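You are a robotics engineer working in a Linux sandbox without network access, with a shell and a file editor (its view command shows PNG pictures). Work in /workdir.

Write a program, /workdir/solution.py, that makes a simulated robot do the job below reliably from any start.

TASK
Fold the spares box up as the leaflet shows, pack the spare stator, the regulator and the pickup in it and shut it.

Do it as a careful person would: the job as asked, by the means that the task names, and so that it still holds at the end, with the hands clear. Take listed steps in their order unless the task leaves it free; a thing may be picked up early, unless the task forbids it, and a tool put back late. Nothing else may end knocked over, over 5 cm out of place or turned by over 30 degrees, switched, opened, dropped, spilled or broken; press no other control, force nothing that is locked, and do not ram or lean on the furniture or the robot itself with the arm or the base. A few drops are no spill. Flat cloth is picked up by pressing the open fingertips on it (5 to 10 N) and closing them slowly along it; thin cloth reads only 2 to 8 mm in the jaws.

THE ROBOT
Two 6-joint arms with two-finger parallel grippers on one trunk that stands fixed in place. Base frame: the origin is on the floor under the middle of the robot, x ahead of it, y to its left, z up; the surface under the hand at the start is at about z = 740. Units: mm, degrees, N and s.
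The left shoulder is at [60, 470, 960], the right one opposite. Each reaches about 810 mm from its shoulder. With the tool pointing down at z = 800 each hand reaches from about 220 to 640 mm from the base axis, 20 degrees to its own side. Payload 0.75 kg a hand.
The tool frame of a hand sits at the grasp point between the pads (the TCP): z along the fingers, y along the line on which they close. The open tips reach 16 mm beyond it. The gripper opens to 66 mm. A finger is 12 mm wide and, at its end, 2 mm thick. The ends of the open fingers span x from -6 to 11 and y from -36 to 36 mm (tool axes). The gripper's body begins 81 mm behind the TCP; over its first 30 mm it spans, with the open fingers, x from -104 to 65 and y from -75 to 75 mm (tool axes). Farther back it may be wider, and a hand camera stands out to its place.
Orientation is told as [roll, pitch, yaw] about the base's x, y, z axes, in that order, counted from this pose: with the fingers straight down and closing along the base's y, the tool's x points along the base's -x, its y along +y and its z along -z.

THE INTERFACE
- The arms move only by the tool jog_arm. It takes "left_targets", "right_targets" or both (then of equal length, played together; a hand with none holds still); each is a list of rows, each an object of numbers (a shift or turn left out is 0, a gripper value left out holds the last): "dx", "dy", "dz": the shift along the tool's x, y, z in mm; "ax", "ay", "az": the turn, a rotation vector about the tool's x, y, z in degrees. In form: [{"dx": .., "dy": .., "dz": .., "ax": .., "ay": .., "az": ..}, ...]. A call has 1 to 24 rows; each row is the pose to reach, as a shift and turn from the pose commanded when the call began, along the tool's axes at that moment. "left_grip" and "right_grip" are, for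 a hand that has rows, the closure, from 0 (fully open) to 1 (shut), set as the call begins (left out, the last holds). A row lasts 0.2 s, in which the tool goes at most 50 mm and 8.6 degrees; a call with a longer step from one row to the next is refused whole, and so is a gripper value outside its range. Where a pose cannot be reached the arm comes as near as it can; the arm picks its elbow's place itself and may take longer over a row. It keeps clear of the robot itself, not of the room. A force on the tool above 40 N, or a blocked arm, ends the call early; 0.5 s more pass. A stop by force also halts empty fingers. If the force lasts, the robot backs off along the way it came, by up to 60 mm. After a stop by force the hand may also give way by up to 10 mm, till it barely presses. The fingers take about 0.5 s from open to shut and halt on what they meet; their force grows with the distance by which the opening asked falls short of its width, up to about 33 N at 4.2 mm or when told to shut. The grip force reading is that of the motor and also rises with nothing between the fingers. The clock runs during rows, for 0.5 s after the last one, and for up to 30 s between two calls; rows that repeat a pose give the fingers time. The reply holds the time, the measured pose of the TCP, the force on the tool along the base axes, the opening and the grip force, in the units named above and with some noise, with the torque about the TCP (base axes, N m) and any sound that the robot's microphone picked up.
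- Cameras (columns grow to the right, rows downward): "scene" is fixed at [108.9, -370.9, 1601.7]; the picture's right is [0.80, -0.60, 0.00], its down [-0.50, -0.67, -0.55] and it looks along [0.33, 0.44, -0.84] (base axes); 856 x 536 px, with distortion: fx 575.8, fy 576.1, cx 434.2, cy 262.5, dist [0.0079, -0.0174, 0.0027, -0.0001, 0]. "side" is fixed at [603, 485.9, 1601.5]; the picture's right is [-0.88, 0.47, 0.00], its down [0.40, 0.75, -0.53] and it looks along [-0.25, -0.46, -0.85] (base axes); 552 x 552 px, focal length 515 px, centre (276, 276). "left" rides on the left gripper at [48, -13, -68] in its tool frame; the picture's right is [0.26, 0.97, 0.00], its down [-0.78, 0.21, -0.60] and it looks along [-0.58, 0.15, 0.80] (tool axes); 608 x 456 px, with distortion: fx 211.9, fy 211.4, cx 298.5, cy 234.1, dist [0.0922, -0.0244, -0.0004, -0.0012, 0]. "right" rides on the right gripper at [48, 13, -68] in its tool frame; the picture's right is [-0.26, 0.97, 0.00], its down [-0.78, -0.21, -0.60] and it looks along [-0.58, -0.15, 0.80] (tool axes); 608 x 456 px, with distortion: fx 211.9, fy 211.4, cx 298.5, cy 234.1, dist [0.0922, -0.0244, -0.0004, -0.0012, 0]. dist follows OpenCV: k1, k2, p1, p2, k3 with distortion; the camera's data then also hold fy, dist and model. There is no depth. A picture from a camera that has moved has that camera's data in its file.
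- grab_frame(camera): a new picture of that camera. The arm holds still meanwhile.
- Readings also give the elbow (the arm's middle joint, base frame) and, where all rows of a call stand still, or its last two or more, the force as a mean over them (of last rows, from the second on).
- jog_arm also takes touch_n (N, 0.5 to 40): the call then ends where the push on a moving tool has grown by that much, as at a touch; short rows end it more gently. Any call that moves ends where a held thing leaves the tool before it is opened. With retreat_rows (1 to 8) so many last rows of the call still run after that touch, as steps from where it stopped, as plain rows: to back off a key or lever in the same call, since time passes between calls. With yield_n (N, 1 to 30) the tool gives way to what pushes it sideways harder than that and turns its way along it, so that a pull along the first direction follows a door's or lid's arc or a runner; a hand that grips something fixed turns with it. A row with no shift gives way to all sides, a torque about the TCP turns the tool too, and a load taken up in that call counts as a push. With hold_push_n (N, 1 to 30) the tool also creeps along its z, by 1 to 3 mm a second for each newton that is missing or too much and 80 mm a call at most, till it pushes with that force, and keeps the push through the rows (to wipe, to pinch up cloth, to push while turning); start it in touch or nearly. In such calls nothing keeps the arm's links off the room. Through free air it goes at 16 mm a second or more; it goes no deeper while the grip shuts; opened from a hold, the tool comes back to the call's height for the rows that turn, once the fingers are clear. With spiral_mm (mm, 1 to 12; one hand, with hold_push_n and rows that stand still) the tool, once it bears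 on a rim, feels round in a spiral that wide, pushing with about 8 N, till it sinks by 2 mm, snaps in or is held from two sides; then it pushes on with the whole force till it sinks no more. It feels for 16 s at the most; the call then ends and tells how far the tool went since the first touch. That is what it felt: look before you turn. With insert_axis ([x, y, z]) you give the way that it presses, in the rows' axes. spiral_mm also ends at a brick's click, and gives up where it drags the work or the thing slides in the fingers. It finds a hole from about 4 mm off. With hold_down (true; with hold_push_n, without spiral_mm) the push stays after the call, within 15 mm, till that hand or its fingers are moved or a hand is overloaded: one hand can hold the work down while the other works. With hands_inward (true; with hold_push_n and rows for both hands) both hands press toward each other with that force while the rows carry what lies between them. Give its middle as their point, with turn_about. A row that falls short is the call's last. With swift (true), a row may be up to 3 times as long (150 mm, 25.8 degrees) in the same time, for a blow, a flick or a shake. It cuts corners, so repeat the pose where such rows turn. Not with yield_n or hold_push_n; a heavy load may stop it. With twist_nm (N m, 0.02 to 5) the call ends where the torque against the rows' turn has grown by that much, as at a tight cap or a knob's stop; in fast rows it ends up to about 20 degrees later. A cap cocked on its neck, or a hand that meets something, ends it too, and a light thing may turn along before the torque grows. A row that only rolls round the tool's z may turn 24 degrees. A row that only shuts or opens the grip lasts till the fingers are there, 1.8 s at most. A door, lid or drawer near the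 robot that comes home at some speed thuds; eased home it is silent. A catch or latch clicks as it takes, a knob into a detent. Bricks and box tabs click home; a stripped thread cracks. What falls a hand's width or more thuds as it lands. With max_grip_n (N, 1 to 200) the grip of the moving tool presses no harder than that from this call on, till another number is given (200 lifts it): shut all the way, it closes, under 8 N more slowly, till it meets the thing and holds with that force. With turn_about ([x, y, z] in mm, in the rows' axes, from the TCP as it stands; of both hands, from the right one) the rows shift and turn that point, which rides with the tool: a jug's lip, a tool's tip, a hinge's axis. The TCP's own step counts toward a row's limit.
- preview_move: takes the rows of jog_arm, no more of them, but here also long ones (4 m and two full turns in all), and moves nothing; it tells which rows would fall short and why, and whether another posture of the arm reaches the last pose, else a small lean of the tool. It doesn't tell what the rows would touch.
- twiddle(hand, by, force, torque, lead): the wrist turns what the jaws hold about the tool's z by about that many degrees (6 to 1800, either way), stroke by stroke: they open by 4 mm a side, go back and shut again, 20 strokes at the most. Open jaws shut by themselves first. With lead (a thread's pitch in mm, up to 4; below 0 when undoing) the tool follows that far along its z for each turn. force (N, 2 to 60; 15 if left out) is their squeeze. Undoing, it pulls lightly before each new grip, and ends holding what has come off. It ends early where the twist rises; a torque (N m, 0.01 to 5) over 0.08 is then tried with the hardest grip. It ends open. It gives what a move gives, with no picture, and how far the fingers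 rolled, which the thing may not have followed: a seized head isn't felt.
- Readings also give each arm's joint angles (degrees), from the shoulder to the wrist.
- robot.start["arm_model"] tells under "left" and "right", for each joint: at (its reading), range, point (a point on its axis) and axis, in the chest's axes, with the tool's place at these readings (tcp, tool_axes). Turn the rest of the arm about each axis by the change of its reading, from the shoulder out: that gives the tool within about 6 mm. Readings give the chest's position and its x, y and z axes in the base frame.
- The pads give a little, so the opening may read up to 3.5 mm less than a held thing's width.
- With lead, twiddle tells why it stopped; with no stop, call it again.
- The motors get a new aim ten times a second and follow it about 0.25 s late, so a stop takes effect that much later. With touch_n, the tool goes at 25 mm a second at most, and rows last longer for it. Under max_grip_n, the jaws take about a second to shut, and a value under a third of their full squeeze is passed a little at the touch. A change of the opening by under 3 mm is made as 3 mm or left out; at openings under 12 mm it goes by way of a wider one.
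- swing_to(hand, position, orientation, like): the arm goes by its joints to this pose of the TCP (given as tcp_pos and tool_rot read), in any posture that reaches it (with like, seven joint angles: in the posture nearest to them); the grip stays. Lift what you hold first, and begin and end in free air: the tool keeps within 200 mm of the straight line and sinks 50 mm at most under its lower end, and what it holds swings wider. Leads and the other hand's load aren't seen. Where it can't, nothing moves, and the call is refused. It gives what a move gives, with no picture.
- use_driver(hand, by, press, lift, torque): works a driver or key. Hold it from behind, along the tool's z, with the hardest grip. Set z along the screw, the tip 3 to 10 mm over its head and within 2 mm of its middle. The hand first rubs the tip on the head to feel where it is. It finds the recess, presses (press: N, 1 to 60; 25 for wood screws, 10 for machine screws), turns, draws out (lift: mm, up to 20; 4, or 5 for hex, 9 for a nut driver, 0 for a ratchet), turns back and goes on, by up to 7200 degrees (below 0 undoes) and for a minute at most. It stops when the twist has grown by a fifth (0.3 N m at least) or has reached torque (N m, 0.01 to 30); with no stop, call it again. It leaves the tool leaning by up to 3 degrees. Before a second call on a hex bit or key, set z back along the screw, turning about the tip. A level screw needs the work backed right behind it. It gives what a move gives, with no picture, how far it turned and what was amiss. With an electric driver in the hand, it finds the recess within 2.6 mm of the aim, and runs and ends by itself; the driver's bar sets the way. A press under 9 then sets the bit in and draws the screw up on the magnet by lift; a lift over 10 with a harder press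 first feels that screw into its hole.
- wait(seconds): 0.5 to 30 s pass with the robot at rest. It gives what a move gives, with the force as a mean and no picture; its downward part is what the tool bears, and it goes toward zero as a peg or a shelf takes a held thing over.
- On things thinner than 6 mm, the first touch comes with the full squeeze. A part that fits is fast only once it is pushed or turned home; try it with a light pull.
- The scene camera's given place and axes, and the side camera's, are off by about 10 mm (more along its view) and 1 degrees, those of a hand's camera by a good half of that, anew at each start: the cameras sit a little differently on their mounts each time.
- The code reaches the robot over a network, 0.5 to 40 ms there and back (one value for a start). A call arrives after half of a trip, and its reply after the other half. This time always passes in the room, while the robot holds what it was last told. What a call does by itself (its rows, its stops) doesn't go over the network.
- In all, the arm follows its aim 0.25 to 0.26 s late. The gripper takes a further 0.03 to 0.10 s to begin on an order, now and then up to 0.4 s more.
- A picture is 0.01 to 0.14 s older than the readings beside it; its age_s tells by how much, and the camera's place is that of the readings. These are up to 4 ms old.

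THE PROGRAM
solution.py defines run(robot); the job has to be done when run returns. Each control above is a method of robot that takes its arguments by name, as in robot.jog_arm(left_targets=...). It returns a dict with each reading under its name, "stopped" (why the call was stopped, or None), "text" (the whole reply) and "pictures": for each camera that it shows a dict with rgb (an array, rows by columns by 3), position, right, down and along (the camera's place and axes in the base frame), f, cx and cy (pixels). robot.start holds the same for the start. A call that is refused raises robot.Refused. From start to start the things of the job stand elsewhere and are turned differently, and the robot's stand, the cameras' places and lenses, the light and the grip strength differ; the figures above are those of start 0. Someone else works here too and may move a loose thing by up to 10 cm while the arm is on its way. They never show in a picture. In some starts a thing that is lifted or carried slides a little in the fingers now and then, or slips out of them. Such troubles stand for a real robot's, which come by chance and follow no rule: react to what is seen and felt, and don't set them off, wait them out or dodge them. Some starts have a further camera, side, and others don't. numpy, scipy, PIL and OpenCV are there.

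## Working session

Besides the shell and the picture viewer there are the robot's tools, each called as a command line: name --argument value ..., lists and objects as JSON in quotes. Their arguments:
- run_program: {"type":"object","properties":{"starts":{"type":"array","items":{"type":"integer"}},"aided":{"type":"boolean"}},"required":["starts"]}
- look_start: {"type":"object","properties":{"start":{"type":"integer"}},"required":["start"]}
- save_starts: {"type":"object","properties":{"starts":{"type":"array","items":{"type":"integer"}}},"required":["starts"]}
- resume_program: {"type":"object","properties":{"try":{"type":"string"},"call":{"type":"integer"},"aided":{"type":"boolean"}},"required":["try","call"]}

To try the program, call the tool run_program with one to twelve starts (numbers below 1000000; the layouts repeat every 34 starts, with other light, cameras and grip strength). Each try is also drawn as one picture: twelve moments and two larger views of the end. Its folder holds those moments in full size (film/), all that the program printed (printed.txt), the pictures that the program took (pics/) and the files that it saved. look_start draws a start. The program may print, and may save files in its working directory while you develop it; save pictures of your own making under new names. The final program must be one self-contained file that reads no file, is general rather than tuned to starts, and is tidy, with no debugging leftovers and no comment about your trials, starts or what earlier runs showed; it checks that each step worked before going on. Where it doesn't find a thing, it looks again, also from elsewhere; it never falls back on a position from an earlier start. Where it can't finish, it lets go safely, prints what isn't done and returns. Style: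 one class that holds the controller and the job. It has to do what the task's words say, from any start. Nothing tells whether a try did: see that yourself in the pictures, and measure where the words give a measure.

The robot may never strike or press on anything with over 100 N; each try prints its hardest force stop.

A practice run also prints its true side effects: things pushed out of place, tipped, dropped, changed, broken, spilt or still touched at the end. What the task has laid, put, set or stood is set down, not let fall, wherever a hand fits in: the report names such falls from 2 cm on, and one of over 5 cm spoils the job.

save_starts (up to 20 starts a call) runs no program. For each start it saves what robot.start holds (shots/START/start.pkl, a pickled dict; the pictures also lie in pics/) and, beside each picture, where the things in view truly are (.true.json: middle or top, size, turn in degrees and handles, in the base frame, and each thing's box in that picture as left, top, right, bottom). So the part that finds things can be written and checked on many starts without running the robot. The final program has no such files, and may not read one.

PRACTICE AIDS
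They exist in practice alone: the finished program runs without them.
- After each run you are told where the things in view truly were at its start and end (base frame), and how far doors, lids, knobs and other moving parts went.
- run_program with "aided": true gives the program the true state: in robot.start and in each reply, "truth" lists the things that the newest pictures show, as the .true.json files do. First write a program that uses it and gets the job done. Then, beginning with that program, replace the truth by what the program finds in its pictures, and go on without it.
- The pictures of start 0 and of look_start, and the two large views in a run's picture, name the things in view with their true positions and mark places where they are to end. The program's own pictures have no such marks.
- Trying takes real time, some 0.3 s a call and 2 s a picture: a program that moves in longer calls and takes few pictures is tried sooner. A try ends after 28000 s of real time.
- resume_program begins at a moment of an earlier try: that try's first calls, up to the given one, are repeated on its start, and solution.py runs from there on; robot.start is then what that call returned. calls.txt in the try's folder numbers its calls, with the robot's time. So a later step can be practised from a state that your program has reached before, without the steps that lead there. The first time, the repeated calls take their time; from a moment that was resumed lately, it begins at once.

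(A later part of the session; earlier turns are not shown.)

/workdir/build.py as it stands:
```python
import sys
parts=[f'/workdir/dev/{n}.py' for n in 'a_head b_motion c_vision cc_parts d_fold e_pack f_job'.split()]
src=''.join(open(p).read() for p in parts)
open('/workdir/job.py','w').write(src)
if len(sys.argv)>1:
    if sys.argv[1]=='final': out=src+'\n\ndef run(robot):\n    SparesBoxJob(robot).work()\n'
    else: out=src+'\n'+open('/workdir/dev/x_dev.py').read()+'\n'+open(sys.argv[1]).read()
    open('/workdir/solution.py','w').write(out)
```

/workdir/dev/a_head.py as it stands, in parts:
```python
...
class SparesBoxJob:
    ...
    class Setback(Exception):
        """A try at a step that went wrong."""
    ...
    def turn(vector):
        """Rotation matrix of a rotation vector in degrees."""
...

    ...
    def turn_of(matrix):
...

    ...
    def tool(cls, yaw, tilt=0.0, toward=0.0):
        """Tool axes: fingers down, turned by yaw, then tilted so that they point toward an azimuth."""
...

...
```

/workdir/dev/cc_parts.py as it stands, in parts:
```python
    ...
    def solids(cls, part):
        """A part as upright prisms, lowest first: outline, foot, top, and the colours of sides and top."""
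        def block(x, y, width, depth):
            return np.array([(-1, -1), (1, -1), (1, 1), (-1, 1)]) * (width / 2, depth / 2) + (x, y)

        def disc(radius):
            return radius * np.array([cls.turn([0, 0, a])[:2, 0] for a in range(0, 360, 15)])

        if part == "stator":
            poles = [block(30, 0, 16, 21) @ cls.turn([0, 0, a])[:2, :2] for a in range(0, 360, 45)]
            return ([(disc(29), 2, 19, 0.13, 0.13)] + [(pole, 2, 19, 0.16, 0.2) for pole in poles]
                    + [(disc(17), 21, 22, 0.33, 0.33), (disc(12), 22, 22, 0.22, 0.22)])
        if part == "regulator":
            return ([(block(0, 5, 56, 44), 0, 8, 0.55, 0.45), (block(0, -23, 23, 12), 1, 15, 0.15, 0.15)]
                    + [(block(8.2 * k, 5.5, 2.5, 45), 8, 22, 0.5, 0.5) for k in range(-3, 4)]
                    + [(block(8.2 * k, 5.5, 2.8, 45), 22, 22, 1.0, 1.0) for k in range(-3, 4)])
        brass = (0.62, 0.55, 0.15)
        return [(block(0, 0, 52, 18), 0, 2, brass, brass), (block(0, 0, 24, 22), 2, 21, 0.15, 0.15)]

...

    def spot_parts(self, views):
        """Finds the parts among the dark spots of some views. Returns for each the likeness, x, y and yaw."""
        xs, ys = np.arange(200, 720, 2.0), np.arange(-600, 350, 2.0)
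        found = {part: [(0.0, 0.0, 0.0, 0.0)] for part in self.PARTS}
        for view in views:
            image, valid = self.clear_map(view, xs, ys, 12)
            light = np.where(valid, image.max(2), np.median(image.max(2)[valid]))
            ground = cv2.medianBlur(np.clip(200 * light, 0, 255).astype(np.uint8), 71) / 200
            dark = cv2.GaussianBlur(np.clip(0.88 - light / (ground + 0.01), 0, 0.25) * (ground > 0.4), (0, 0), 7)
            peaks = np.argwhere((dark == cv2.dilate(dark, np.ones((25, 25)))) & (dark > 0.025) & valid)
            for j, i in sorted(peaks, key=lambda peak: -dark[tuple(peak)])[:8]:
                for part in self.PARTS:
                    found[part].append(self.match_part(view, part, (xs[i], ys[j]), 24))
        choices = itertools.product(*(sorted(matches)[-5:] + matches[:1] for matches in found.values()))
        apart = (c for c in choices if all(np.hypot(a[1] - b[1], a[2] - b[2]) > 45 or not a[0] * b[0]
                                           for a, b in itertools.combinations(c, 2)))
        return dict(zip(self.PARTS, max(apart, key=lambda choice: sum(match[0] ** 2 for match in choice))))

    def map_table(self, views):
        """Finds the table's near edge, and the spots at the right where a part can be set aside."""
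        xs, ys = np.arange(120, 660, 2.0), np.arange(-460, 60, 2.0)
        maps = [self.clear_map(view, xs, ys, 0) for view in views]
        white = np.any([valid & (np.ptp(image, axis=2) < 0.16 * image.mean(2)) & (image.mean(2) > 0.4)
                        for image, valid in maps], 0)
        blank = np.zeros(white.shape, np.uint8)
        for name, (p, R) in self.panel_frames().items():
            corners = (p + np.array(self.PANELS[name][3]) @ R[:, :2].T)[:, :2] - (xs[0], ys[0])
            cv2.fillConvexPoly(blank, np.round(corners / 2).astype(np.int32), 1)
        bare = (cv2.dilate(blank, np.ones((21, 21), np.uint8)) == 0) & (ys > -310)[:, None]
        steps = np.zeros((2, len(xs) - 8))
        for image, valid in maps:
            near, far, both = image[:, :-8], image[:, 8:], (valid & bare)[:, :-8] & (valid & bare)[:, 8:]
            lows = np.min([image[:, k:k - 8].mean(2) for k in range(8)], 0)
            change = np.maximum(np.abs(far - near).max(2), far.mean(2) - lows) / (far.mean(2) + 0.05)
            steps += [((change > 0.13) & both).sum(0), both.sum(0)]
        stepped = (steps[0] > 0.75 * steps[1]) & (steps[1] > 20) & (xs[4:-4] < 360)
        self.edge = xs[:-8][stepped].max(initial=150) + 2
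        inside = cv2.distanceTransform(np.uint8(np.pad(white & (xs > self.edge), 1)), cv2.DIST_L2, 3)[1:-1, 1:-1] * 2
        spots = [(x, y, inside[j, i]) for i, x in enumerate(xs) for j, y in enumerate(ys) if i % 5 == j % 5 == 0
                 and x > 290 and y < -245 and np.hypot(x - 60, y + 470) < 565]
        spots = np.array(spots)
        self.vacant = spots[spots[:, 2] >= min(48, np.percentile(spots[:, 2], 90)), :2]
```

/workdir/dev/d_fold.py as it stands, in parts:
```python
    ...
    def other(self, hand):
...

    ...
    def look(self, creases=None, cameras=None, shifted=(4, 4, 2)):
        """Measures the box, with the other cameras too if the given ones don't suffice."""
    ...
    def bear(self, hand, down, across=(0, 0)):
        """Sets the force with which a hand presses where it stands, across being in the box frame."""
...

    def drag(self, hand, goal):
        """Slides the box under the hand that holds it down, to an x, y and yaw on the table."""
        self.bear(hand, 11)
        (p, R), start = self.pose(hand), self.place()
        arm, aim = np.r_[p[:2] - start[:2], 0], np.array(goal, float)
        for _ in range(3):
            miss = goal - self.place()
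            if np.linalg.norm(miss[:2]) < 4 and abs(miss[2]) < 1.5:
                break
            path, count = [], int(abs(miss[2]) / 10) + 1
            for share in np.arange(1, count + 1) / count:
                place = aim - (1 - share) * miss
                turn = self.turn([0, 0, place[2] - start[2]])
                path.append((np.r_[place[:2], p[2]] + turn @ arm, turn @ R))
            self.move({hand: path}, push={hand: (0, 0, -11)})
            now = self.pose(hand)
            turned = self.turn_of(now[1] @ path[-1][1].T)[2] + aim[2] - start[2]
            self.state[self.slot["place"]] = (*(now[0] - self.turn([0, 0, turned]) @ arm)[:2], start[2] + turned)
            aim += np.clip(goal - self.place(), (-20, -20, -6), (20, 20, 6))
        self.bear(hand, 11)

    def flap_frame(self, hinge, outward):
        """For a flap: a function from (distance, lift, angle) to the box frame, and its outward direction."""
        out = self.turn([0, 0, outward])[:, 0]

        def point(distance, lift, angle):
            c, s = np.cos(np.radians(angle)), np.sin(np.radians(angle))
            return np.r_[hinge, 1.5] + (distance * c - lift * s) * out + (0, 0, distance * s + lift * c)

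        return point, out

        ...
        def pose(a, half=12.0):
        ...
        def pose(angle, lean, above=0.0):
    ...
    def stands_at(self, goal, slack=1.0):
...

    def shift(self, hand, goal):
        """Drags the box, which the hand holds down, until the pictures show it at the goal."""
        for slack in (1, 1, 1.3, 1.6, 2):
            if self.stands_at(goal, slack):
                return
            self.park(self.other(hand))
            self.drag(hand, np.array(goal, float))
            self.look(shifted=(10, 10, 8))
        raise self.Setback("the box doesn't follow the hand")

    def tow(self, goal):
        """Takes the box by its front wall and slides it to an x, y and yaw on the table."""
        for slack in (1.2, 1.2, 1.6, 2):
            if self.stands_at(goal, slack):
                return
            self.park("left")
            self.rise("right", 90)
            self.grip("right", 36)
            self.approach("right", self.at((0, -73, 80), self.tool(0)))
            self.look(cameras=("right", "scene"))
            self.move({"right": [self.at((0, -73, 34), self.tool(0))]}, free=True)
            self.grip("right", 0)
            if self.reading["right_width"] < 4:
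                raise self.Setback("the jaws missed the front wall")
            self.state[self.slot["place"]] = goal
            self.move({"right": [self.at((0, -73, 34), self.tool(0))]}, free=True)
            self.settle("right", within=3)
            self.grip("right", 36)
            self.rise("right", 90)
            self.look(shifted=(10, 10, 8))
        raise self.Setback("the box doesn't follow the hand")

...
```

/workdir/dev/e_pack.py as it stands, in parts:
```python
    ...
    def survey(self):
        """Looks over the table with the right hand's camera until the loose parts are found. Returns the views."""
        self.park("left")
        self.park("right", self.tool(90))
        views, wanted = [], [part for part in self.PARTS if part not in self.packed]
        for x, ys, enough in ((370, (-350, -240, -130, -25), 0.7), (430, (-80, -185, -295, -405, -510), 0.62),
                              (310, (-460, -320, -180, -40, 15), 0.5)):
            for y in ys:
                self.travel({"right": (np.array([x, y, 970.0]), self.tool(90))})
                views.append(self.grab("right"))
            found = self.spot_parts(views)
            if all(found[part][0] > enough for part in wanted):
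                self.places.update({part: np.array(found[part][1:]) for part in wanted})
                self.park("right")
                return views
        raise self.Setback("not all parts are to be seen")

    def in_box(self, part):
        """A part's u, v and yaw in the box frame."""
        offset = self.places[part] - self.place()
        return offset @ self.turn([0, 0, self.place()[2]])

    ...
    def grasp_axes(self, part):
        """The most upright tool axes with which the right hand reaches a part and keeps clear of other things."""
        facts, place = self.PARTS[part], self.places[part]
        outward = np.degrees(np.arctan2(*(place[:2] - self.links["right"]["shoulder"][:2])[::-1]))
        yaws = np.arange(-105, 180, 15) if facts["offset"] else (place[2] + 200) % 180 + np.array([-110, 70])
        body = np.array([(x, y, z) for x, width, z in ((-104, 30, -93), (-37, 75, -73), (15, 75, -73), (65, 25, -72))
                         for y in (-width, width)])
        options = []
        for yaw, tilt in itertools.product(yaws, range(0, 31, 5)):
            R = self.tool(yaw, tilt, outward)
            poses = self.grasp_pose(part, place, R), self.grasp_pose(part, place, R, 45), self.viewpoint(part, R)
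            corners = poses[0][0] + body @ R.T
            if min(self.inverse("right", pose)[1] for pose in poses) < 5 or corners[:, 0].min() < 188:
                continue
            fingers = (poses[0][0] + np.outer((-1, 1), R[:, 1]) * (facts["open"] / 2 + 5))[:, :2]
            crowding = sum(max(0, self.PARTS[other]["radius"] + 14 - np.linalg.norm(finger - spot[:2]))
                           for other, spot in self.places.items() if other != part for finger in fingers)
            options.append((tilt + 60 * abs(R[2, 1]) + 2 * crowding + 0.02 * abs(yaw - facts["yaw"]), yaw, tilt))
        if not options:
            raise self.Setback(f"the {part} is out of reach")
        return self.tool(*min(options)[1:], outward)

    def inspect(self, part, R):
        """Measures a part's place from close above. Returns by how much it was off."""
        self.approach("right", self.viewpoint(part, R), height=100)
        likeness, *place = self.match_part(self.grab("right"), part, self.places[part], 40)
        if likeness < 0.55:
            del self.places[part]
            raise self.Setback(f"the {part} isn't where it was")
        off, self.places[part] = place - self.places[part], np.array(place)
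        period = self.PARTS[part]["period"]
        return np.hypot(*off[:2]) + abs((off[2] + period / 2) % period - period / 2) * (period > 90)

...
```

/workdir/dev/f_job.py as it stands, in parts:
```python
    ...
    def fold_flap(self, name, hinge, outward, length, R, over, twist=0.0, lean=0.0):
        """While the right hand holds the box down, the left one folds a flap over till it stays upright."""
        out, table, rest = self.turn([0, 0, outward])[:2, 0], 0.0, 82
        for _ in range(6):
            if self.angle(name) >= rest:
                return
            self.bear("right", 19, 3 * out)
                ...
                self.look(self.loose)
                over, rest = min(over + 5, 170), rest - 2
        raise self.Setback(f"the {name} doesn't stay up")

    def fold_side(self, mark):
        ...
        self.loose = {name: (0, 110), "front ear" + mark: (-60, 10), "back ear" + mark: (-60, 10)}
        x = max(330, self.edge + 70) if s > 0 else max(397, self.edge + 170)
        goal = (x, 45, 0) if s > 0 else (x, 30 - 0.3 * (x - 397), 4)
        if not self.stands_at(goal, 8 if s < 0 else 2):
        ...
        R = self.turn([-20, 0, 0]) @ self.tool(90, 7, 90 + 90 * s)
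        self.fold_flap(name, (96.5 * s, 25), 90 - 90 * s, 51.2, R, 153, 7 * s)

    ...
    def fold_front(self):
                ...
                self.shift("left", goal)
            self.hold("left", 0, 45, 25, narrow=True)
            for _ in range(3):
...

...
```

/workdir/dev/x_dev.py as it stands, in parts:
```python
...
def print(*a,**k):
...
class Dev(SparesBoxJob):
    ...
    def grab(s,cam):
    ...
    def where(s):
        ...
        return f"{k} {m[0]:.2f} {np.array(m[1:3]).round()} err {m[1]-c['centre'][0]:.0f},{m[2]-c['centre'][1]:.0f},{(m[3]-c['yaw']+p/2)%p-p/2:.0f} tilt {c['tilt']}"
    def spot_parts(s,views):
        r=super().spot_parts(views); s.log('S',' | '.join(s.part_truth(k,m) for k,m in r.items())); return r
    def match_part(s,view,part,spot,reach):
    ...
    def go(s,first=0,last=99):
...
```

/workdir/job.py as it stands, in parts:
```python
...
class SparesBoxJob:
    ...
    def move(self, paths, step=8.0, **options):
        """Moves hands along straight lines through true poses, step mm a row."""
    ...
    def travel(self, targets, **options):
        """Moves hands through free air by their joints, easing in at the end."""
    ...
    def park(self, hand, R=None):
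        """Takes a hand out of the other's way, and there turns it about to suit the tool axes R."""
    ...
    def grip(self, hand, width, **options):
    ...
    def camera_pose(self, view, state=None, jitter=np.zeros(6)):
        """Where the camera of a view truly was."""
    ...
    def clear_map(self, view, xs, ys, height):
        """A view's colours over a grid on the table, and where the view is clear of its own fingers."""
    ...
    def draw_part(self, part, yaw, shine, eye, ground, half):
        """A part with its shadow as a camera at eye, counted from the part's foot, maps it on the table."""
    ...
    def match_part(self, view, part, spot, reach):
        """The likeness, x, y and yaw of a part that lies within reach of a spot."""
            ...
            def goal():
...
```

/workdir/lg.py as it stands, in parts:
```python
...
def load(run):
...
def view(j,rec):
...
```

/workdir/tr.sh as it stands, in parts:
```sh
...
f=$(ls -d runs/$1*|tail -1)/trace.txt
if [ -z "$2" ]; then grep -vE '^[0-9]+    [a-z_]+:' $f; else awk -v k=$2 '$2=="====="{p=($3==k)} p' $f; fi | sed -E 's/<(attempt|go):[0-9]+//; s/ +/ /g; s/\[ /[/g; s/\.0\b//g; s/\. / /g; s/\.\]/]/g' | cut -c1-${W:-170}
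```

View /workdir/m.png

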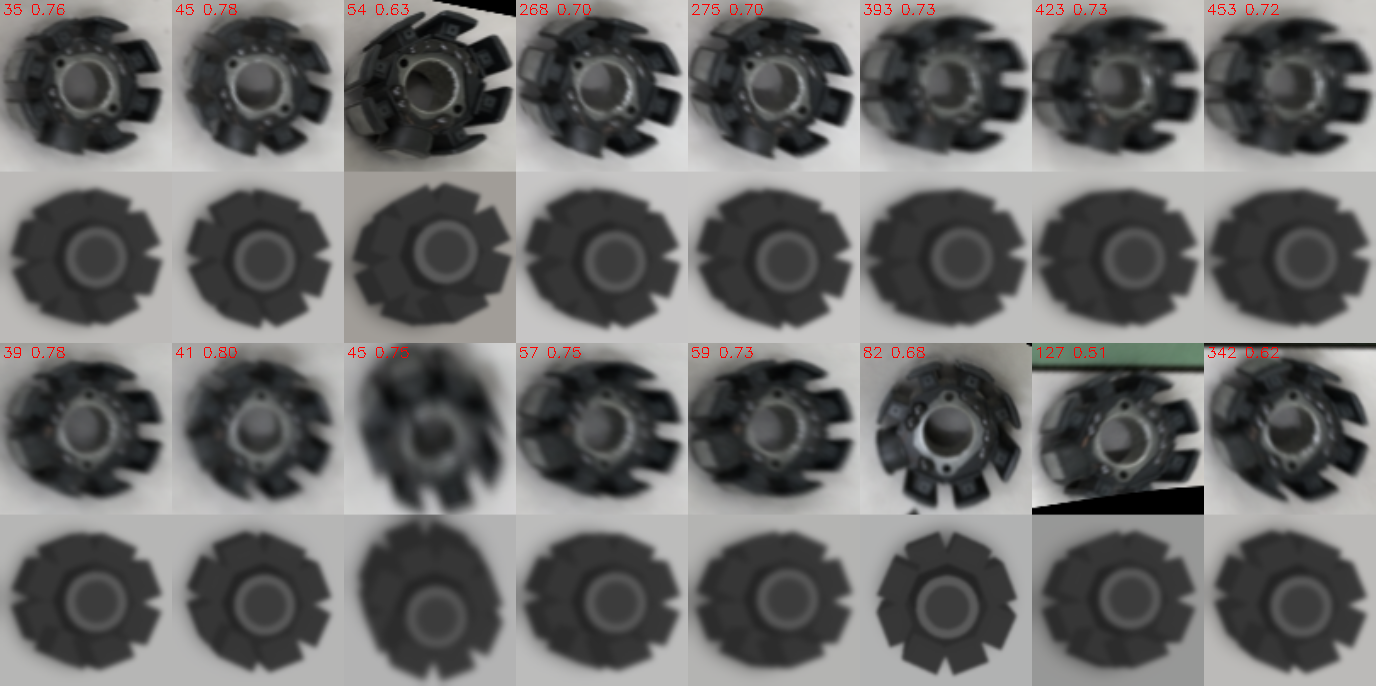

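```bash
cd /workdir; cat > t24.py <<'E'
from lg import *
D=[]
for run,ns in (('046_start5',(35,45,54,268)),('046_start17',(39,41,82,342)),('046_start0',(33,35))):
    j,log,views=load(run)
    for r in views:
        if r[0] in ns and r[1]['camera']=='right':
            import copy; k=copy.copy(j); v=view(k,r); c=r[4]['spare stator']; m=k.match_part(v,'stator',c['centre'][:2],12)
            g=np.arange(-58,59.); im,valid=k.clear_map(v,m[1]+g,m[2]+g,12); gr=np.percentile(im[valid],85,axis=0); im[~valid]=gr
            D.append((k,im,gr,k.camera_pose(v)[0]-(m[1],m[2],740),m,c))
J=job.SparesBoxJob
def block(x,y,w,d): return np.array([(-1,-1),(1,-1),(1,1),(-1,1)])*(w/2,d/2)+(x,y)
def disc(r): return r*np.array([J.turn([0,0,a])[:2,0] for a in range(0,360,15)])
def score(p,show=False):
    poles=[block(p[0]-7,0,14,p[1])@J.turn([0,0,a])[:2,:2] for a in range(0,360,45)]
    S=[(disc(p[2]),p[3],p[4],.13,.13)]+[(q,p[3],p[4],p[8]/100,p[9]/100) for q in poles]+[(disc(p[5]),p[6],p[6],p[10]/100,p[10]/100),(disc(p[7]),p[6],p[6],p[11]/100,p[11]/100)]
    J.solids=classmethod(lambda c,part:S); out=[]
    for k,im,gr,eye,m,c in D:
        t=k.draw_part('stator',m[3],1.1,eye,gr,52); hp=lambda a:a-cv2.GaussianBlur(a,(0,0),5)
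        s=(cv2.matchTemplate(im,t,cv2.TM_CCOEFF_NORMED)+cv2.matchTemplate(hp(im),hp(t),cv2.TM_CCOEFF_NORMED))/2
        _,sc,_,(i,jj)=cv2.minMaxLoc(s); out.append((sc,m[1]+i-6-c['centre'][0],m[2]+jj-6-c['centre'][1]))
    if show: print(np.array(out).T)
    return np.mean(out,0)[0]
p=np.array([38,21,29,2,19,17,22,12,16,20,33,22.]); best=score(p,True)
for it in range(4):
    for k in range(len(p)):
        for d in (1,-1):
            while 1:
                q=p.copy(); q[k]+=d*(1 if k<8 else 4); s=score(q)
                if s>best+2e-4: best,p=s,q
                else: break
print(p,best); score(p,True)
E
time python3 t24.py
```

```text
[[ 0.76  0.78  0.63  0.7   0.78  0.8   0.67  0.62  0.73  0.77]
 [ 5.    3.    7.    6.    2.    0.   -3.    3.    1.    0.  ]
 [-5.   -5.   -7.   -4.    1.    2.    5.    5.    3.    1.  ]]
[39. 19. 27.  0. 22. 19. 18. 13. 20. 16. 49. 18.] 0.8298044025897979
[[ 0.86  0.87  0.77  0.82  0.87  0.88  0.83  0.7   0.85  0.85]
 [ 3.    1.    2.    2.    0.   -1.   -2.    0.    0.    0.  ]
 [-5.   -6.   -5.   -5.    1.    1.    4.    3.    1.    0.  ]]
real	0m12.895s
user	0m12.853s
sys	0m0.103s
```

```bash
cd /workdir; python3 - <<'E'
p='dev/cc_parts.py'; s=open(p).read()
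s=s.replace('block(30, 0, 16, 21)','block(32, 0, 14, 19)')
s=s.replace('''            return ([(disc(29), 2, 19, 0.13, 0.13)] + [(pole, 2, 19, 0.16, 0.2) for pole in poles]
                    + [(disc(17), 21, 22, 0.33, 0.33), (disc(12), 22, 22, 0.22, 0.22)])''','''            return ([(disc(27), 0, 22, 0.13, 0.13)] + [(pole, 0, 22, 0.2, 0.16) for pole in poles]
                    + [(disc(19), 18, 18, 0.45, 0.45), (disc(13), 18, 18, 0.18, 0.18)])''')
s=s.replace('''            peaks = np.argwhere((dark == cv2.dilate(dark, np.ones((25, 25)))) & (dark > 0.025) & valid)
            for j, i in sorted(peaks, key=lambda peak: -dark[tuple(peak)])[:8]:''','''            x, y, _ = view["position"]
            near = valid & (np.hypot(xs[None] - x, ys[:, None] - y) < 330)
            peaks = np.argwhere((dark == cv2.dilate(dark, np.ones((25, 25)))) & (dark > 0.025) & near)
            for j, i in sorted(peaks, key=lambda peak: -dark[tuple(peak)])[:8]:''')
a=s.index('    def spot_parts'); b=s.index('    def map_table')
s=s[:a]+'''    def spot_parts(self, view):
        """Matches the parts with the dark spots of a view. Yields a part, its likeness, x, y and yaw."""
        xs, ys = np.arange(200, 720, 2.0), np.arange(-650, 400, 2.0)
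        image, valid = self.clear_map(view, xs, ys, 12)
        light = np.where(valid, image.max(2), np.median(image.max(2)[valid]))
        ground = cv2.medianBlur(np.clip(200 * light, 0, 255).astype(np.uint8), 71) / 200
        dark = cv2.GaussianBlur(np.clip(0.88 - light / (ground + 0.01), 0, 0.25) * (ground > 0.4), (0, 0), 7)
        near = valid & (np.hypot(xs[None] - view["position"][0], ys[:, None] - view["position"][1]) < 330)
        peaks = np.argwhere((dark == cv2.dilate(dark, np.ones((25, 25)))) & (dark > 0.025) & near)
        for (j, i), part in itertools.product(sorted(peaks, key=lambda peak: -dark[tuple(peak)])[:8], self.PARTS):
            yield part, self.match_part(view, part, (xs[i], ys[j]), 24)

    @staticmethod
    def assign(matches):
        """Gives each part its best match, the clearest first, and no two the same spot."""
        found = {}
        for part, match in sorted(matches, key=lambda entry: -entry[1][0]):
            if part not in found and all(np.hypot(match[1] - m[1], match[2] - m[2]) > 40 for m in found.values()):
                found[part] = match
        return found

'''+s[b:]
open(p,'w').write(s)
p='dev/e_pack.py'; s=open(p).read()
a=s.index('        views, wanted = []'); b=s.index('    def in_box')
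s=s[:a]+'''        self.grip("right", 66)
        views, matches, wanted = [], [], [part for part in self.PARTS if part not in self.packed]
        for x, ys, enough in ((370, (-350, -255, -160, -65), 0.75), (450, (0, -100, -200, -300, -400), 0.68),
                              (310, (-480, -380, -280, -180, -80, 15), 0.6)):
            for y in ys:
                self.travel({"right": (np.array([x, y, 970.0]), self.tool(90))})
                views.append(self.grab("right"))
                matches += self.spot_parts(views[-1])
            found = self.assign(matches)
            if all(part in found and found[part][0] > enough for part in wanted):
                self.places.update({part: np.array(found[part][1:]) for part in wanted})
                self.park("right")
                return views
        raise self.Setback("not all parts are to be seen")

'''+s[b:]
s=s.replace('''        if not options:
            raise''','''        if not options:
            del self.places[part]
            raise''')
s=s.replace("if likeness < 0.55:","if likeness < 0.58:")
open(p,'w').write(s)
p='dev/x_dev.py'; s=open(p).read()
s=s.replace('''    def spot_parts(s,views):
        r=super().spot_parts(views);''','''    def assign(s,matches):
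        r=super().assign(matches);''')
open(p,'w').write(s)
E
for r in 046_start5 046_start17; do grep -E "=====|drag|shift|>>|#" runs/$r/trace.txt | grep -v "bear:" | sed -E 's/<(attempt|go):[0-9]+//; s/ +/ /g; s/\[ /[/g; s/\.0\b//g; s/\. / /g; s/\.\]/]/g; s/drag:[0-9]+<shift:[0-9]+//' | cut -c1-130 | awk '$2=="====="{p=($3>=5&&$3<=10)} p' | head -42; done
```

```text
65 ===== 5 raise the far side ('+',) 102.9 27:40
78  l tip [9.6 26.8 3.8] miss [0 -5.1 -0.2] F [-5 10 24] w 65.9
79  l tip [0.9 44.1 3.8] miss [-1.1 -6.6 -0.2] F [-5 9 24] w 65.9
84 L shift:1025<fold_side:1361 4 686 0.68 [333 47.4 2 ] [330, 49] 2 
130 ===== 6 raise the near side ('-',) 186.5 28:37
143  r tip [64.4 -3 4.7] miss [28.4 -14.3 1.3] F [-8 -0 19] w 65.9
144  r tip [52.9 -10.4 4.8] miss [22.9 -18.4 1.1] F [-8 1 17] w 65.9
145  r tip [30.2 3.5 4.7] miss [27.8 -19.6 1.2] F [-6 3 17] w 65.9
150 L shift:1025<fold_side:1363 4 697 0.78 [392.9 34.6 4.4] [389, 37] 5 
182 ===== 7 turn the ears in ('back ear-',) 248.7 29:27
209 ===== 8 turn the ears in ('back ear+',) 291.5 29:57
212  r tip [-55.1 -138.2 5.8] miss [-8.3 4.9 -1.2] F [6 0 8] w 65
213  r tip [-9.4 -130.2 6 ] miss [-8.9 6.8 -1.4] F [6 -0 11] w 65.1
218 L shift:1025<turn_in:1371 4 729 0.72 [343.3 12.9 -3.9] [340, 14] -3 
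220  r tip [-5.7 -128.3 5.3] miss [1.3 3.9 0.1] F [-2 -7 22] w 65.9
221  r tip [-4.6 -130.5 5.3] miss [2.8 7.2 0.2] F [-4 -12 27] w 65.9
222  r tip [-3.1 -127.1 5.2] miss [2.1 6.7 0.2] F [-5 -11 26] w 65.9
227 L shift:1025<turn_in:1371 4 694 0.69 [346.9 16.8 -4.9] [343, 18] -4 
249 ===== 9 turn the ears in ('front ear+',) 344.6 30:43
263  l tip [-23.3 163.3 6.7] miss [-8.2 -6.8 -0.6] F [6 -1 11] w 65
264  l tip [-8.5 149.1 6.7] miss [-11.2 -9.7 -0.6] F [6 2 12] w 65
265  l tip [-2.9 149.6 6.5] miss [-12.8 -12.2 -0.4] F [1 9 20] w 65.3
270 L shift:1025<turn_in:1371 4 895 0.79 [327.1 18 -4.3] [324, 19] -4 
272  l tip [-5 157.6 6.5] miss [-3.4 -1.6 -0.4] F [5 -3 8] w 65.4
277 L shift:1025<turn_in:1371 4 909 0.78 [326.6 18.9 -4.3] [323, 20] -4 
295 ===== 10 turn the ears in ('front ear-',) 407.5 31:38
298  l tip [23.4 154.4 5.5] miss [12.9 8.2 0.4] F [-9 -1 20] w 65.9
299  l tip [6.6 161.2 5.8] miss [13.5 9.5 0.1] F [-6 -3 17] w 65.9
304 L shift:1025<turn_in:1371 4 736 0.78 [387.3 21.2 3.5] [384, 23] 4 
109 ===== 5 raise the far side ('+',) 177.3 28:16
123  l tip [-148.7 -112.7 3.8] miss [-17.3 -11.5 -0.5] F [2 8 17] w 65.9
124  l tip [-16.3 34.3 4 ] miss [-17.9 -12.4 -0.7] F [3 6 18] w 65.9
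129 L shift:1025<fold_side:1361 4 619 0.84 [336 50 -3.8] [340, 50] -4 
180 ===== 6 raise the near side ('-',) 275.9 29:24
193  r tip [72.5 8 6.3] miss [24.6 -12.9 0.5] F [-8 -2 18] w 65.9
194  r tip [46.7 -8.3 6.3] miss [22.7 -21.1 0.5] F [-9 1 19] w 65.9
195  r tip [28.8 3.8 6.2] miss [27.7 -24.5 0.6] F [-5 5 17] w 65.9
200 L shift:1025<fold_side:1363 4 693 0.82 [399 31.8 0.9] [402, 30] 0 
233 ===== 7 turn the ears in ('back ear-',) 339.4 30:17
245  r tip [0.3 -130.1 6.2] miss [1.2 -0.3 -0.1] F [-1 -1 18] w 65.9
250 L shift:1025<turn_in:1371 4 727 0.76 [401.3 19.7 -1.3] [404, 18] -2 
252  r tip [-1.1 -126.5 6.4] miss [1.6 -0.7 0.3] F [-2 -0 19] w 65.9
257 L shift:1025<turn_in:1371 4 663 0.66 [400.7 19.1 -1.1] [404, 17] -2 
274 ===== 8 turn the ears in ('back ear+',) 390.9 31:05
277  r tip [-52.8 -131.3 8.1] miss [-10.7 5.5 -0.8] F [6 0 9] w 65.2
278  r tip [-11.4 -122 7.8] miss [-10.5 7.1 -0.5] F [6 0 10] w 65.2
283 L shift:1025<turn_in:1371 4 656 0.73 [352.1 15.9 -5.3] [355, 14] -6 
285  r tip [-8.6 -121.2 7.5] miss [-4.3 -0.2 -0.1] F [1 -0 15] w 65.5
286  r tip [-9.5 -125.6 8.1] miss [-5.6 2 -0.6] F [6 2 8] w 65.2
291 L shift:1025<turn_in:1371 4 688 0.75 [350.2 14.1 -5.4] [353, 13] -6 
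293  r tip [-11.3 -118.2 7.9] miss [-2.1 1.5 -0.3] F [-0 -2 20] w 65.5
298 L shift:1025<turn_in:1371 4 629 0.73 [350.1 14.1 -5.4] [353, 13] -6 
300  r tip [-13.6 -115.5 8.1] miss [-2.4 1.4 -0.2] F [-1 -3 19] w 65.5
305 L shift:1025<turn_in:1371 4 619 0.71 [350.1 14.1 -5.4] [353, 13] -6 
323 ===== 9 turn the ears in ('front ear+',) 446.2 32:07
338  l tip [-24.5 160.1 6.1] miss [-7.2 -6.5 -0.7] F [6 -0 8] w 65.2
339  l tip [-5.6 145.7 5.9] miss [-8.7 -8.2 -0.5] F [3 1 8] w 65.2
344 L shift:1025<turn_in:1371 4 708 0.73 [330.4 16.8 -4 ] [333, 15] -4 
361 ===== 10 turn the ears in ('front ear-',) 504.3 32:52
364  l tip [20.4 151.1 5.1] miss [12.3 9.8 0.4] F [-10 0 22] w 65.9
365 # ['stops so far: 1, the hardest at 40 N', 'stopped in row 2 (left hand): the force on the tool passed its limit at 40 N (the 
>> Trying to turn the ears in: stopped in row 2 (left hand): the force on the tool passed its limit at 40 N (the readings are from
385  l tip [-0.8 150.8 5.6] miss [5.4 4.4 0.1] F [2 -6 8] w 65.9
386  l tip [1.3 150.9 5.6] miss [8.7 6.4 0.2] F [-3 -3 9] w 65.9
387  l tip [-0.4 149.1 5.2] miss [11.6 7.9 0.5] F [-9 1 20] w 65.9
392 L shift:1025<turn_in:1371 4 699 0.77 [383.1 17 2.1] [386, 15] 2 
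```

```bash
cd /workdir; python3 - <<'E'
p='dev/d_fold.py'; s=open(p).read()
a=s.index('    def drag('); b=s.index('    def flap_frame')
s=s[:a]+'''    def drag(self, hand, goal):
        """Slides the box under the hand that holds it down, to an x, y and yaw on the table."""
        self.bear(hand, 10)
        (p, R), start = self.pose(hand), self.place()
        arm, aim = np.r_[p[:2] - start[:2], 0], goal.copy()
        for _ in range(3):
            miss = goal - self.place()
            if np.linalg.norm(miss[:2]) < 4 and abs(miss[2]) < 1.5:
                break
            path, count = [], int(abs(miss[2]) / 10) + 1
            for share in np.arange(1, count + 1) / count:
                place = aim - (1 - share) * miss
                turn = self.turn([0, 0, place[2] - start[2]])
                path.append((np.r_[place[:2], p[2]] + turn @ arm, turn @ R))
            way = (path[-1][0] - self.pose(hand)[0])[:2]
            self.move({hand: path}, push={hand: (*(4.5 * way / max(np.linalg.norm(way), 5)), -10)})
            now = self.pose(hand)
            turned = self.turn_of(now[1] @ path[-1][1].T)[2] + aim[2] - start[2]
            self.state[self.slot["place"]] = (*(now[0] - self.turn([0, 0, turned]) @ arm)[:2], start[2] + turned)
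            aim += np.clip(goal - self.place(), (-10, -10, -5), (10, 10, 5))
        self.bear(hand, 10)

'''+s[b:]
a=s.index('    def shift('); b=s.index('    def tow(')
s=s[:a]+'''    def shift(self, hand, goal):
        """Drags the box, which the hand holds down, until the pictures show it at the goal."""
        beyond = np.zeros(3)
        for slack in (1.2, 1.3, 1.6, 2, 2.4):
            if self.stands_at(goal, slack):
                return
            self.park(self.other(hand))
            self.drag(hand, goal + beyond)
            self.look(shifted=(10, 10, 8))
            beyond = np.clip(goal - self.place(), (-8, -8, -4), (8, 8, 4)) * 0.7
        raise self.Setback("the box doesn't follow the hand")

'''+s[b:]
open(p,'w').write(s)
p='dev/f_job.py'; s=open(p).read()
s=s.replace("0.0, 82\n","0.0, 85\n").replace("min(over + 5, 170), rest - 2","min(over + 4, 176), rest - 2")
s=s.replace("51.2, R, 153, 7 * s","51.2, R, 168, 7 * s").replace("max(397, self.edge + 170)","max(405, self.edge + 170)").replace("(x - 397)","(x - 405)")
open(p,'w').write(s)
E
sed -i 's/self.hold("left", 0, 45, 25, narrow=True)/self.hold("left", 0, 54, 28, narrow=True)/' dev/f_job.py
cat > dev/g0.py <<'E'
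FILM=('arc','lock_front'); CAMS=('left',); PATIENCE=3
def run(robot):
    Dev(robot).go()
E
python3 build.py dev/g0.py
```

```text
(no output)
```

run_program --starts '[0,17,9]' --aided true

```text
start 0: the program ran to its end; ended at 161 s after 88 calls; force stops 0; side effects: none; picture: runs/049_start0/film.png
truly, at the start (base frame, mm): spares box middle [370.0, 78.0, 741.0], turned 12.0 degrees; spare stator middle [426.0, -232.0, 753.0], turned 127.0 degrees; spares box inside top [370.0, 80.0, 743.0], turned 12.0 degrees; regulator middle [302.0, -238.0, 751.0], turned -168.0 degrees; pickup middle [546.0, -205.0, 750.0], turned -178.0 degrees; spares box left side middle [251.0, 53.0, 741.0], turned to 0.0 degrees (shut 90.0, open 0.0); spares box left back ear middle [230.0, 152.0, 741.0], turned to 0.0 degrees (shut 90.0, open 0.0); spares box inner wall middle [404.0, -78.0, 741.0], turned to -0.0 degrees (shut 90.0, open 0.0); spares box left front ear middle [273.0, -47.0, 741.0], turned to -0.0 degrees (shut 90.0, open 0.0); spares box back wall middle [349.0, 178.0, 741.0], turned to -0.0 degrees (shut 90.0, open 0.0); spares box front wall middle [392.0, -22.0, 741.0], turned to -0.0 degrees (shut 90.0, open 0.0); spares box wall top middle [398.0, -50.0, 741.0], turned to -0.0 degrees (shut 90.0, open 0.0); spares box left lid wing middle [219.0, 253.0, 741.0], turned to 0.0 degrees (shut 90.0, open 0.0); spares box right side middle [490.0, 104.0, 741.0], turned to 0.0 degrees (shut 90.0, open 0.0); spares box lid middle [329.0, 273.0, 741.0], turned to 0.0 degrees (shut 90.0, open 0.0); spares box right back ear middle [468.0, 204.0, 741.0], turned to 0.0 degrees (shut 90.0, open 0.0)
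truly, at the end (base frame, mm): spares box middle [370.0, 78.0, 741.0], turned 12.0 degrees; spare stator middle [426.0, -232.0, 753.0], turned 127.0 degrees; spares box inside top [370.0, 80.0, 743.0], turned 12.0 degrees; regulator middle [302.0, -238.0, 751.0], turned -168.0 degrees; pickup middle [546.0, -205.0, 750.0], turned -178.0 degrees; spares box lid middle [329.0, 273.0, 741.0], turned to 0.0 degrees (shut 90.0, open 0.0); spares box lid flap middle [309.0, 364.0, 741.0], turned to 0.0 degrees (shut 90.0, open 0.0); spares box right lid wing middle [437.0, 300.0, 741.0], turned to 0.0 degrees (shut 90.0, open 0.0); spares box back wall middle [349.0, 178.0, 741.0], turned to -0.0 degrees (shut 90.0, open 0.0); spares box left lid wing middle [219.0, 253.0, 741.0], turned to 0.0 degrees (shut 90.0, open 0.0); spares box wall top middle [398.0, -50.0, 741.0], turned to -0.0 degrees (shut 90.0, open 0.0); spares box inner wall middle [404.0, -78.0, 741.0], turned to -0.0 degrees (shut 90.0, open 0.0); spares box front wall middle [392.0, -22.0, 741.0], turned to -0.0 degrees (shut 90.0, open 0.0); spares box right back ear middle [468.0, 204.0, 741.0], turned to 0.0 degrees (shut 90.0, open 0.0); spares box left front ear middle [273.0, -47.0, 741.0], turned to -0.0 degrees (shut 90.0, open 0.0); spares box left back ear middle [230.0, 152.0, 741.0], turned to 0.0 degrees (shut 90.0, open 0.0)
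truly, parts that move: spares box left side turns from 90 (shut) to 0 (open) degrees: 0 at the start, 0 to 0 on the way, 0 at the end; spares box left back ear turns from 90 (shut) to 0 (open) degrees: 0 at the start, 0 to 0 on the way, 0 at the end; spares box inner wall turns from 90 (shut) to 0 (open) degrees: -0 at the start, -0 to -0 on the way, -0 at the end; spares box left front ear turns from 90 (shut) to 0 (open) degrees: -0 at the start, -0 to -0 on the way, -0 at the end; spares box back wall turns from 90 (shut) to 0 (open) degrees: -0 at the start, -0 to -0 on the way, -0 at the end; spares box front wall turns from 90 (shut) to 0 (open) degrees: -0 at the start, -0 to -0 on the way, -0 at the end; spares box wall top turns from 90 (shut) to 0 (open) degrees: -0 at the start, -0 to -0 on the way, -0 at the end; spares box left lid wing turns from 90 (shut) to 0 (open) degrees: 0 at the start, 0 to 0 on the way, 0 at the end
Trying to find the parts: the right arm can't reach [450.   0. 970.].
Trying to find the parts: the right arm can't reach [450.   0. 970.].
Trying to find the parts: the right arm can't reach [450.   0. 970.].
Trying to find the parts: the right arm can't reach [450.   0. 970.].
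GAVE UP 1 enough 88

start 17: the program ran to its end; ended at 1101 s after 753 calls; force stops 0; side effects: none; picture: runs/049_start17/film.png
truly, at the start (base frame, mm): spares box middle [483.0, 232.0, 741.0], turned 6.0 degrees; spare stator middle [539.0, -62.0, 753.0], turned 159.0 degrees; spares box inside top [483.0, 234.0, 743.0], turned 6.0 degrees; regulator middle [327.0, -107.0, 751.0], turned 111.0 degrees; pickup middle [362.0, -26.0, 750.0], turned -175.0 degrees; spares box left front ear middle [373.0, 117.0, 741.0], turned to -0.0 degrees (shut 90.0, open 0.0); spares box inner wall middle [501.0, 74.0, 741.0], turned to -0.0 degrees (shut 90.0, open 0.0); spares box left side middle [362.0, 219.0, 741.0], turned to 0.0 degrees (shut 90.0, open 0.0); spares box wall top middle [498.0, 102.0, 741.0], turned to -0.0 degrees (shut 90.0, open 0.0); spares box front wall middle [494.0, 131.0, 741.0], turned to -0.0 degrees (shut 90.0, open 0.0); spares box left back ear middle [351.0, 320.0, 741.0], turned to 0.0 degrees (shut 90.0, open 0.0); spares box back wall middle [472.0, 334.0, 741.0], turned to -0.0 degrees (shut 90.0, open 0.0); spares box left lid wing middle [351.0, 421.0, 741.0], turned to 0.0 degrees (shut 90.0, open 0.0); spares box right front ear middle [616.0, 144.0, 741.0], turned to -0.0 degrees (shut 90.0, open 0.0); spares box lid middle [462.0, 430.0, 741.0], turned to 0.0 degrees (shut 90.0, open 0.0); spares box right side middle [605.0, 246.0, 741.0], turned to 0.0 degrees (shut 90.0, open 0.0)
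truly, at the end (base frame, mm): spares box middle [399.0, -86.0, 741.0], turned -2.0 degrees; spare stator middle [358.0, -84.0, 756.0], turned 155.0 degrees; spares box inside top [399.0, -84.0, 743.0], turned -2.0 degrees; regulator middle [343.0, -262.0, 751.0], turned 92.0 degrees; pickup middle [442.0, -253.0, 750.0], turned -176.0 degrees; spares box lid flap middle [403.0, 40.0, 916.0], turned to 87.1 degrees (shut 90.0, open 0.0); spares box left lid wing middle [310.0, 32.0, 848.0], turned to 88.0 degrees (shut 90.0, open 0.0); spares box lid middle [404.0, 47.0, 841.0], turned to 43.6 degrees (shut 90.0, open 0.0); spares box right lid wing middle [495.0, 25.0, 848.0], turned to 88.0 degrees (shut 90.0, open 0.0); spares box wall top middle [396.0, -159.0, 793.0], turned to 81.1 degrees (shut 90.0, open 0.0); spares box left back ear middle [333.0, -10.0, 767.0], turned to 89.2 degrees (shut 90.0, open 0.0); spares box left side middle [302.0, -82.0, 767.0], turned to 90.0 degrees (shut 90.0, open 0.0); spares box inner wall middle [396.0, -155.0, 768.0], turned to 98.0 degrees (shut 90.0, open 0.0); spares box front wall middle [396.0, -163.0, 767.0], turned to 89.5 degrees (shut 90.0, open 0.0); spares box back wall middle [402.0, 12.0, 756.0], turned to 35.0 degrees (shut 90.0, open 0.0); spares box right back ear middle [469.0, -15.0, 767.0], turned to 89.2 degrees (shut 90.0, open 0.0)
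truly, parts that move: spares box left front ear turns from 90 (shut) to 0 (open) degrees: -0 at the start, -78.9 to 162.7 on the way, 89.6 at the end; spares box inner wall turns from 90 (shut) to 0 (open) degrees: -0 at the start, -0 to 108.1 on the way, 98 at the end; spares box left side turns from 90 (shut) to 0 (open) degrees: 0 at the start, 0 to 162.1 on the way, 90 at the end; spares box wall top turns from 90 (shut) to 0 (open) degrees: -0 at the start, -0.4 to 98.4 on the way, 81.1 at the end; spares box front wall turns from 90 (shut) to 0 (open) degrees: -0 at the start, -2.4 to 90.6 on the way, 89.5 at the end; spares box left back ear turns from 90 (shut) to 0 (open) degrees: 0 at the start, -78.9 to 163.3 on the way, 89.2 at the end; spares box back wall turns from 90 (shut) to 0 (open) degrees: -0 at the start, -2.1 to 82.9 on the way, 35 at the end; spares box left lid wing turns from 90 (shut) to 0 (open) degrees: 0 at the start, 0 to 170.6 on the way, 88 at the end
Trying to move the regulator out of the way: stopped in row 13 (right hand): the held thing left the tool; the commanded pose is now the measured one.
Trying to pack the stator: the stator isn't where it was.
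Trying to pack the stator: the right arm can't reach [450.   0. 970.].
Trying to pack the stator: the right arm can't reach [450.   0. 970.].
GAVE UP 16 enough 753

start 9: the program ran to its end; ended at 414 s after 304 calls; force stops 2, the hardest at 41 N; side effects: kit box roll is still touched; picture: runs/049_start9/film.png
truly, at the start (base frame, mm): spares box middle [437.0, 87.0, 741.0], turned -6.0 degrees; spare stator middle [597.0, -215.0, 753.0], turned -112.0 degrees; spares box inside top [437.0, 88.0, 743.0], turned -6.0 degrees; regulator middle [446.0, -191.0, 751.0], turned -145.0 degrees; pickup middle [283.0, -268.0, 750.0], turned -61.0 degrees; spares box left front ear middle [305.0, -3.0, 741.0], turned to -0.0 degrees (shut 90.0, open 0.0); spares box left side middle [315.0, 99.0, 741.0], turned to 0.0 degrees (shut 90.0, open 0.0); spares box front wall middle [426.0, -15.0, 741.0], turned to -0.0 degrees (shut 90.0, open 0.0); spares box wall top middle [423.0, -44.0, 741.0], turned to -0.0 degrees (shut 90.0, open 0.0); spares box left back ear middle [326.0, 200.0, 741.0], turned to 0.0 degrees (shut 90.0, open 0.0); spares box inner wall middle [420.0, -72.0, 741.0], turned to -0.0 degrees (shut 90.0, open 0.0); spares box back wall middle [447.0, 189.0, 741.0], turned to -0.0 degrees (shut 90.0, open 0.0); spares box left lid wing middle [346.0, 300.0, 741.0], turned to 0.0 degrees (shut 90.0, open 0.0); spares box right front ear middle [548.0, -28.0, 741.0], turned to -0.0 degrees (shut 90.0, open 0.0); spares box right side middle [558.0, 74.0, 741.0], turned to 0.0 degrees (shut 90.0, open 0.0); spares box lid middle [457.0, 285.0, 741.0], turned to 0.0 degrees (shut 90.0, open 0.0)
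truly, at the end (base frame, mm): spares box middle [399.0, 25.0, 742.0], turned 0.0 degrees; spare stator middle [527.0, -274.0, 753.0], turned -115.0 degrees; spares box inside top [399.0, 27.0, 743.0], turned 0.0 degrees; regulator middle [420.0, -258.0, 751.0], turned -145.0 degrees; pickup middle [283.0, -268.0, 750.0], turned -61.0 degrees; spares box wall top middle [399.0, -106.0, 741.0], turned to -0.3 degrees (shut 90.0, open 0.0); spares box front wall middle [399.0, -77.0, 742.0], turned to -0.1 degrees (shut 90.0, open 0.0); spares box inner wall middle [399.0, -134.0, 741.0], turned to 0.4 degrees (shut 90.0, open 0.0); spares box right front ear middle [515.0, -70.0, 767.0], turned to -42.8 degrees (shut 90.0, open 0.0); spares box left front ear middle [284.0, -69.0, 769.0], turned to -44.1 degrees (shut 90.0, open 0.0); spares box right side middle [495.0, 25.0, 767.0], turned to 91.0 degrees (shut 90.0, open 0.0); spares box left side middle [304.0, 25.0, 767.0], turned to 94.8 degrees (shut 90.0, open 0.0); spares box lid flap middle [399.0, 317.0, 742.0], turned to 0.0 degrees (shut 90.0, open 0.0); spares box left lid wing middle [287.0, 228.0, 742.0], turned to 0.1 degrees (shut 90.0, open 0.0); spares box lid middle [399.0, 224.0, 742.0], turned to 0.0 degrees (shut 90.0, open 0.0); spares box back wall middle [399.0, 127.0, 742.0], turned to 0.0 degrees (shut 90.0, open 0.0)
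truly, parts that move: spares box left front ear turns from 90 (shut) to 0 (open) degrees: -0 at the start, -78.9 to 0.2 on the way, -44.1 at the end; spares box left side turns from 90 (shut) to 0 (open) degrees: 0 at the start, 0 to 162 on the way, 94.8 at the end; spares box front wall turns from 90 (shut) to 0 (open) degrees: -0 at the start, -0.1 to 0.3 on the way, -0.1 at the end; spares box wall top turns from 90 (shut) to 0 (open) degrees: -0 at the start, -0.5 to -0 on the way, -0.3 at the end; spares box left back ear turns from 90 (shut) to 0 (open) degrees: 0 at the start, -78.9 to 0.4 on the way, -44.2 at the end; spares box inner wall turns from 90 (shut) to 0 (open) degrees: -0 at the start, -0 to 0.6 on the way, 0.4 at the end; spares box back wall turns from 90 (shut) to 0 (open) degrees: -0 at the start, -0 to 0.2 on the way, 0 at the end; spares box left lid wing turns from 90 (shut) to 0 (open) degrees: 0 at the start, 0 to 0.1 on the way, 0.1 at the end
Trying to raise the far side: stopped in row 2 (left hand): the force on the tool passed its limit at 41 N (the readings are from after the stop); the commanded pose is now the measured one.
Trying to raise the near side: stopped in row 2 (left hand): the force on the tool passed its limit at 40 N (the readings are from after the stop); the commanded pose is now the measured one.
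Trying to turn the ears in: the box isn't seen where it was.
Trying to turn the ears in: the box isn't seen where it was.
GAVE UP 7 enough 304
```

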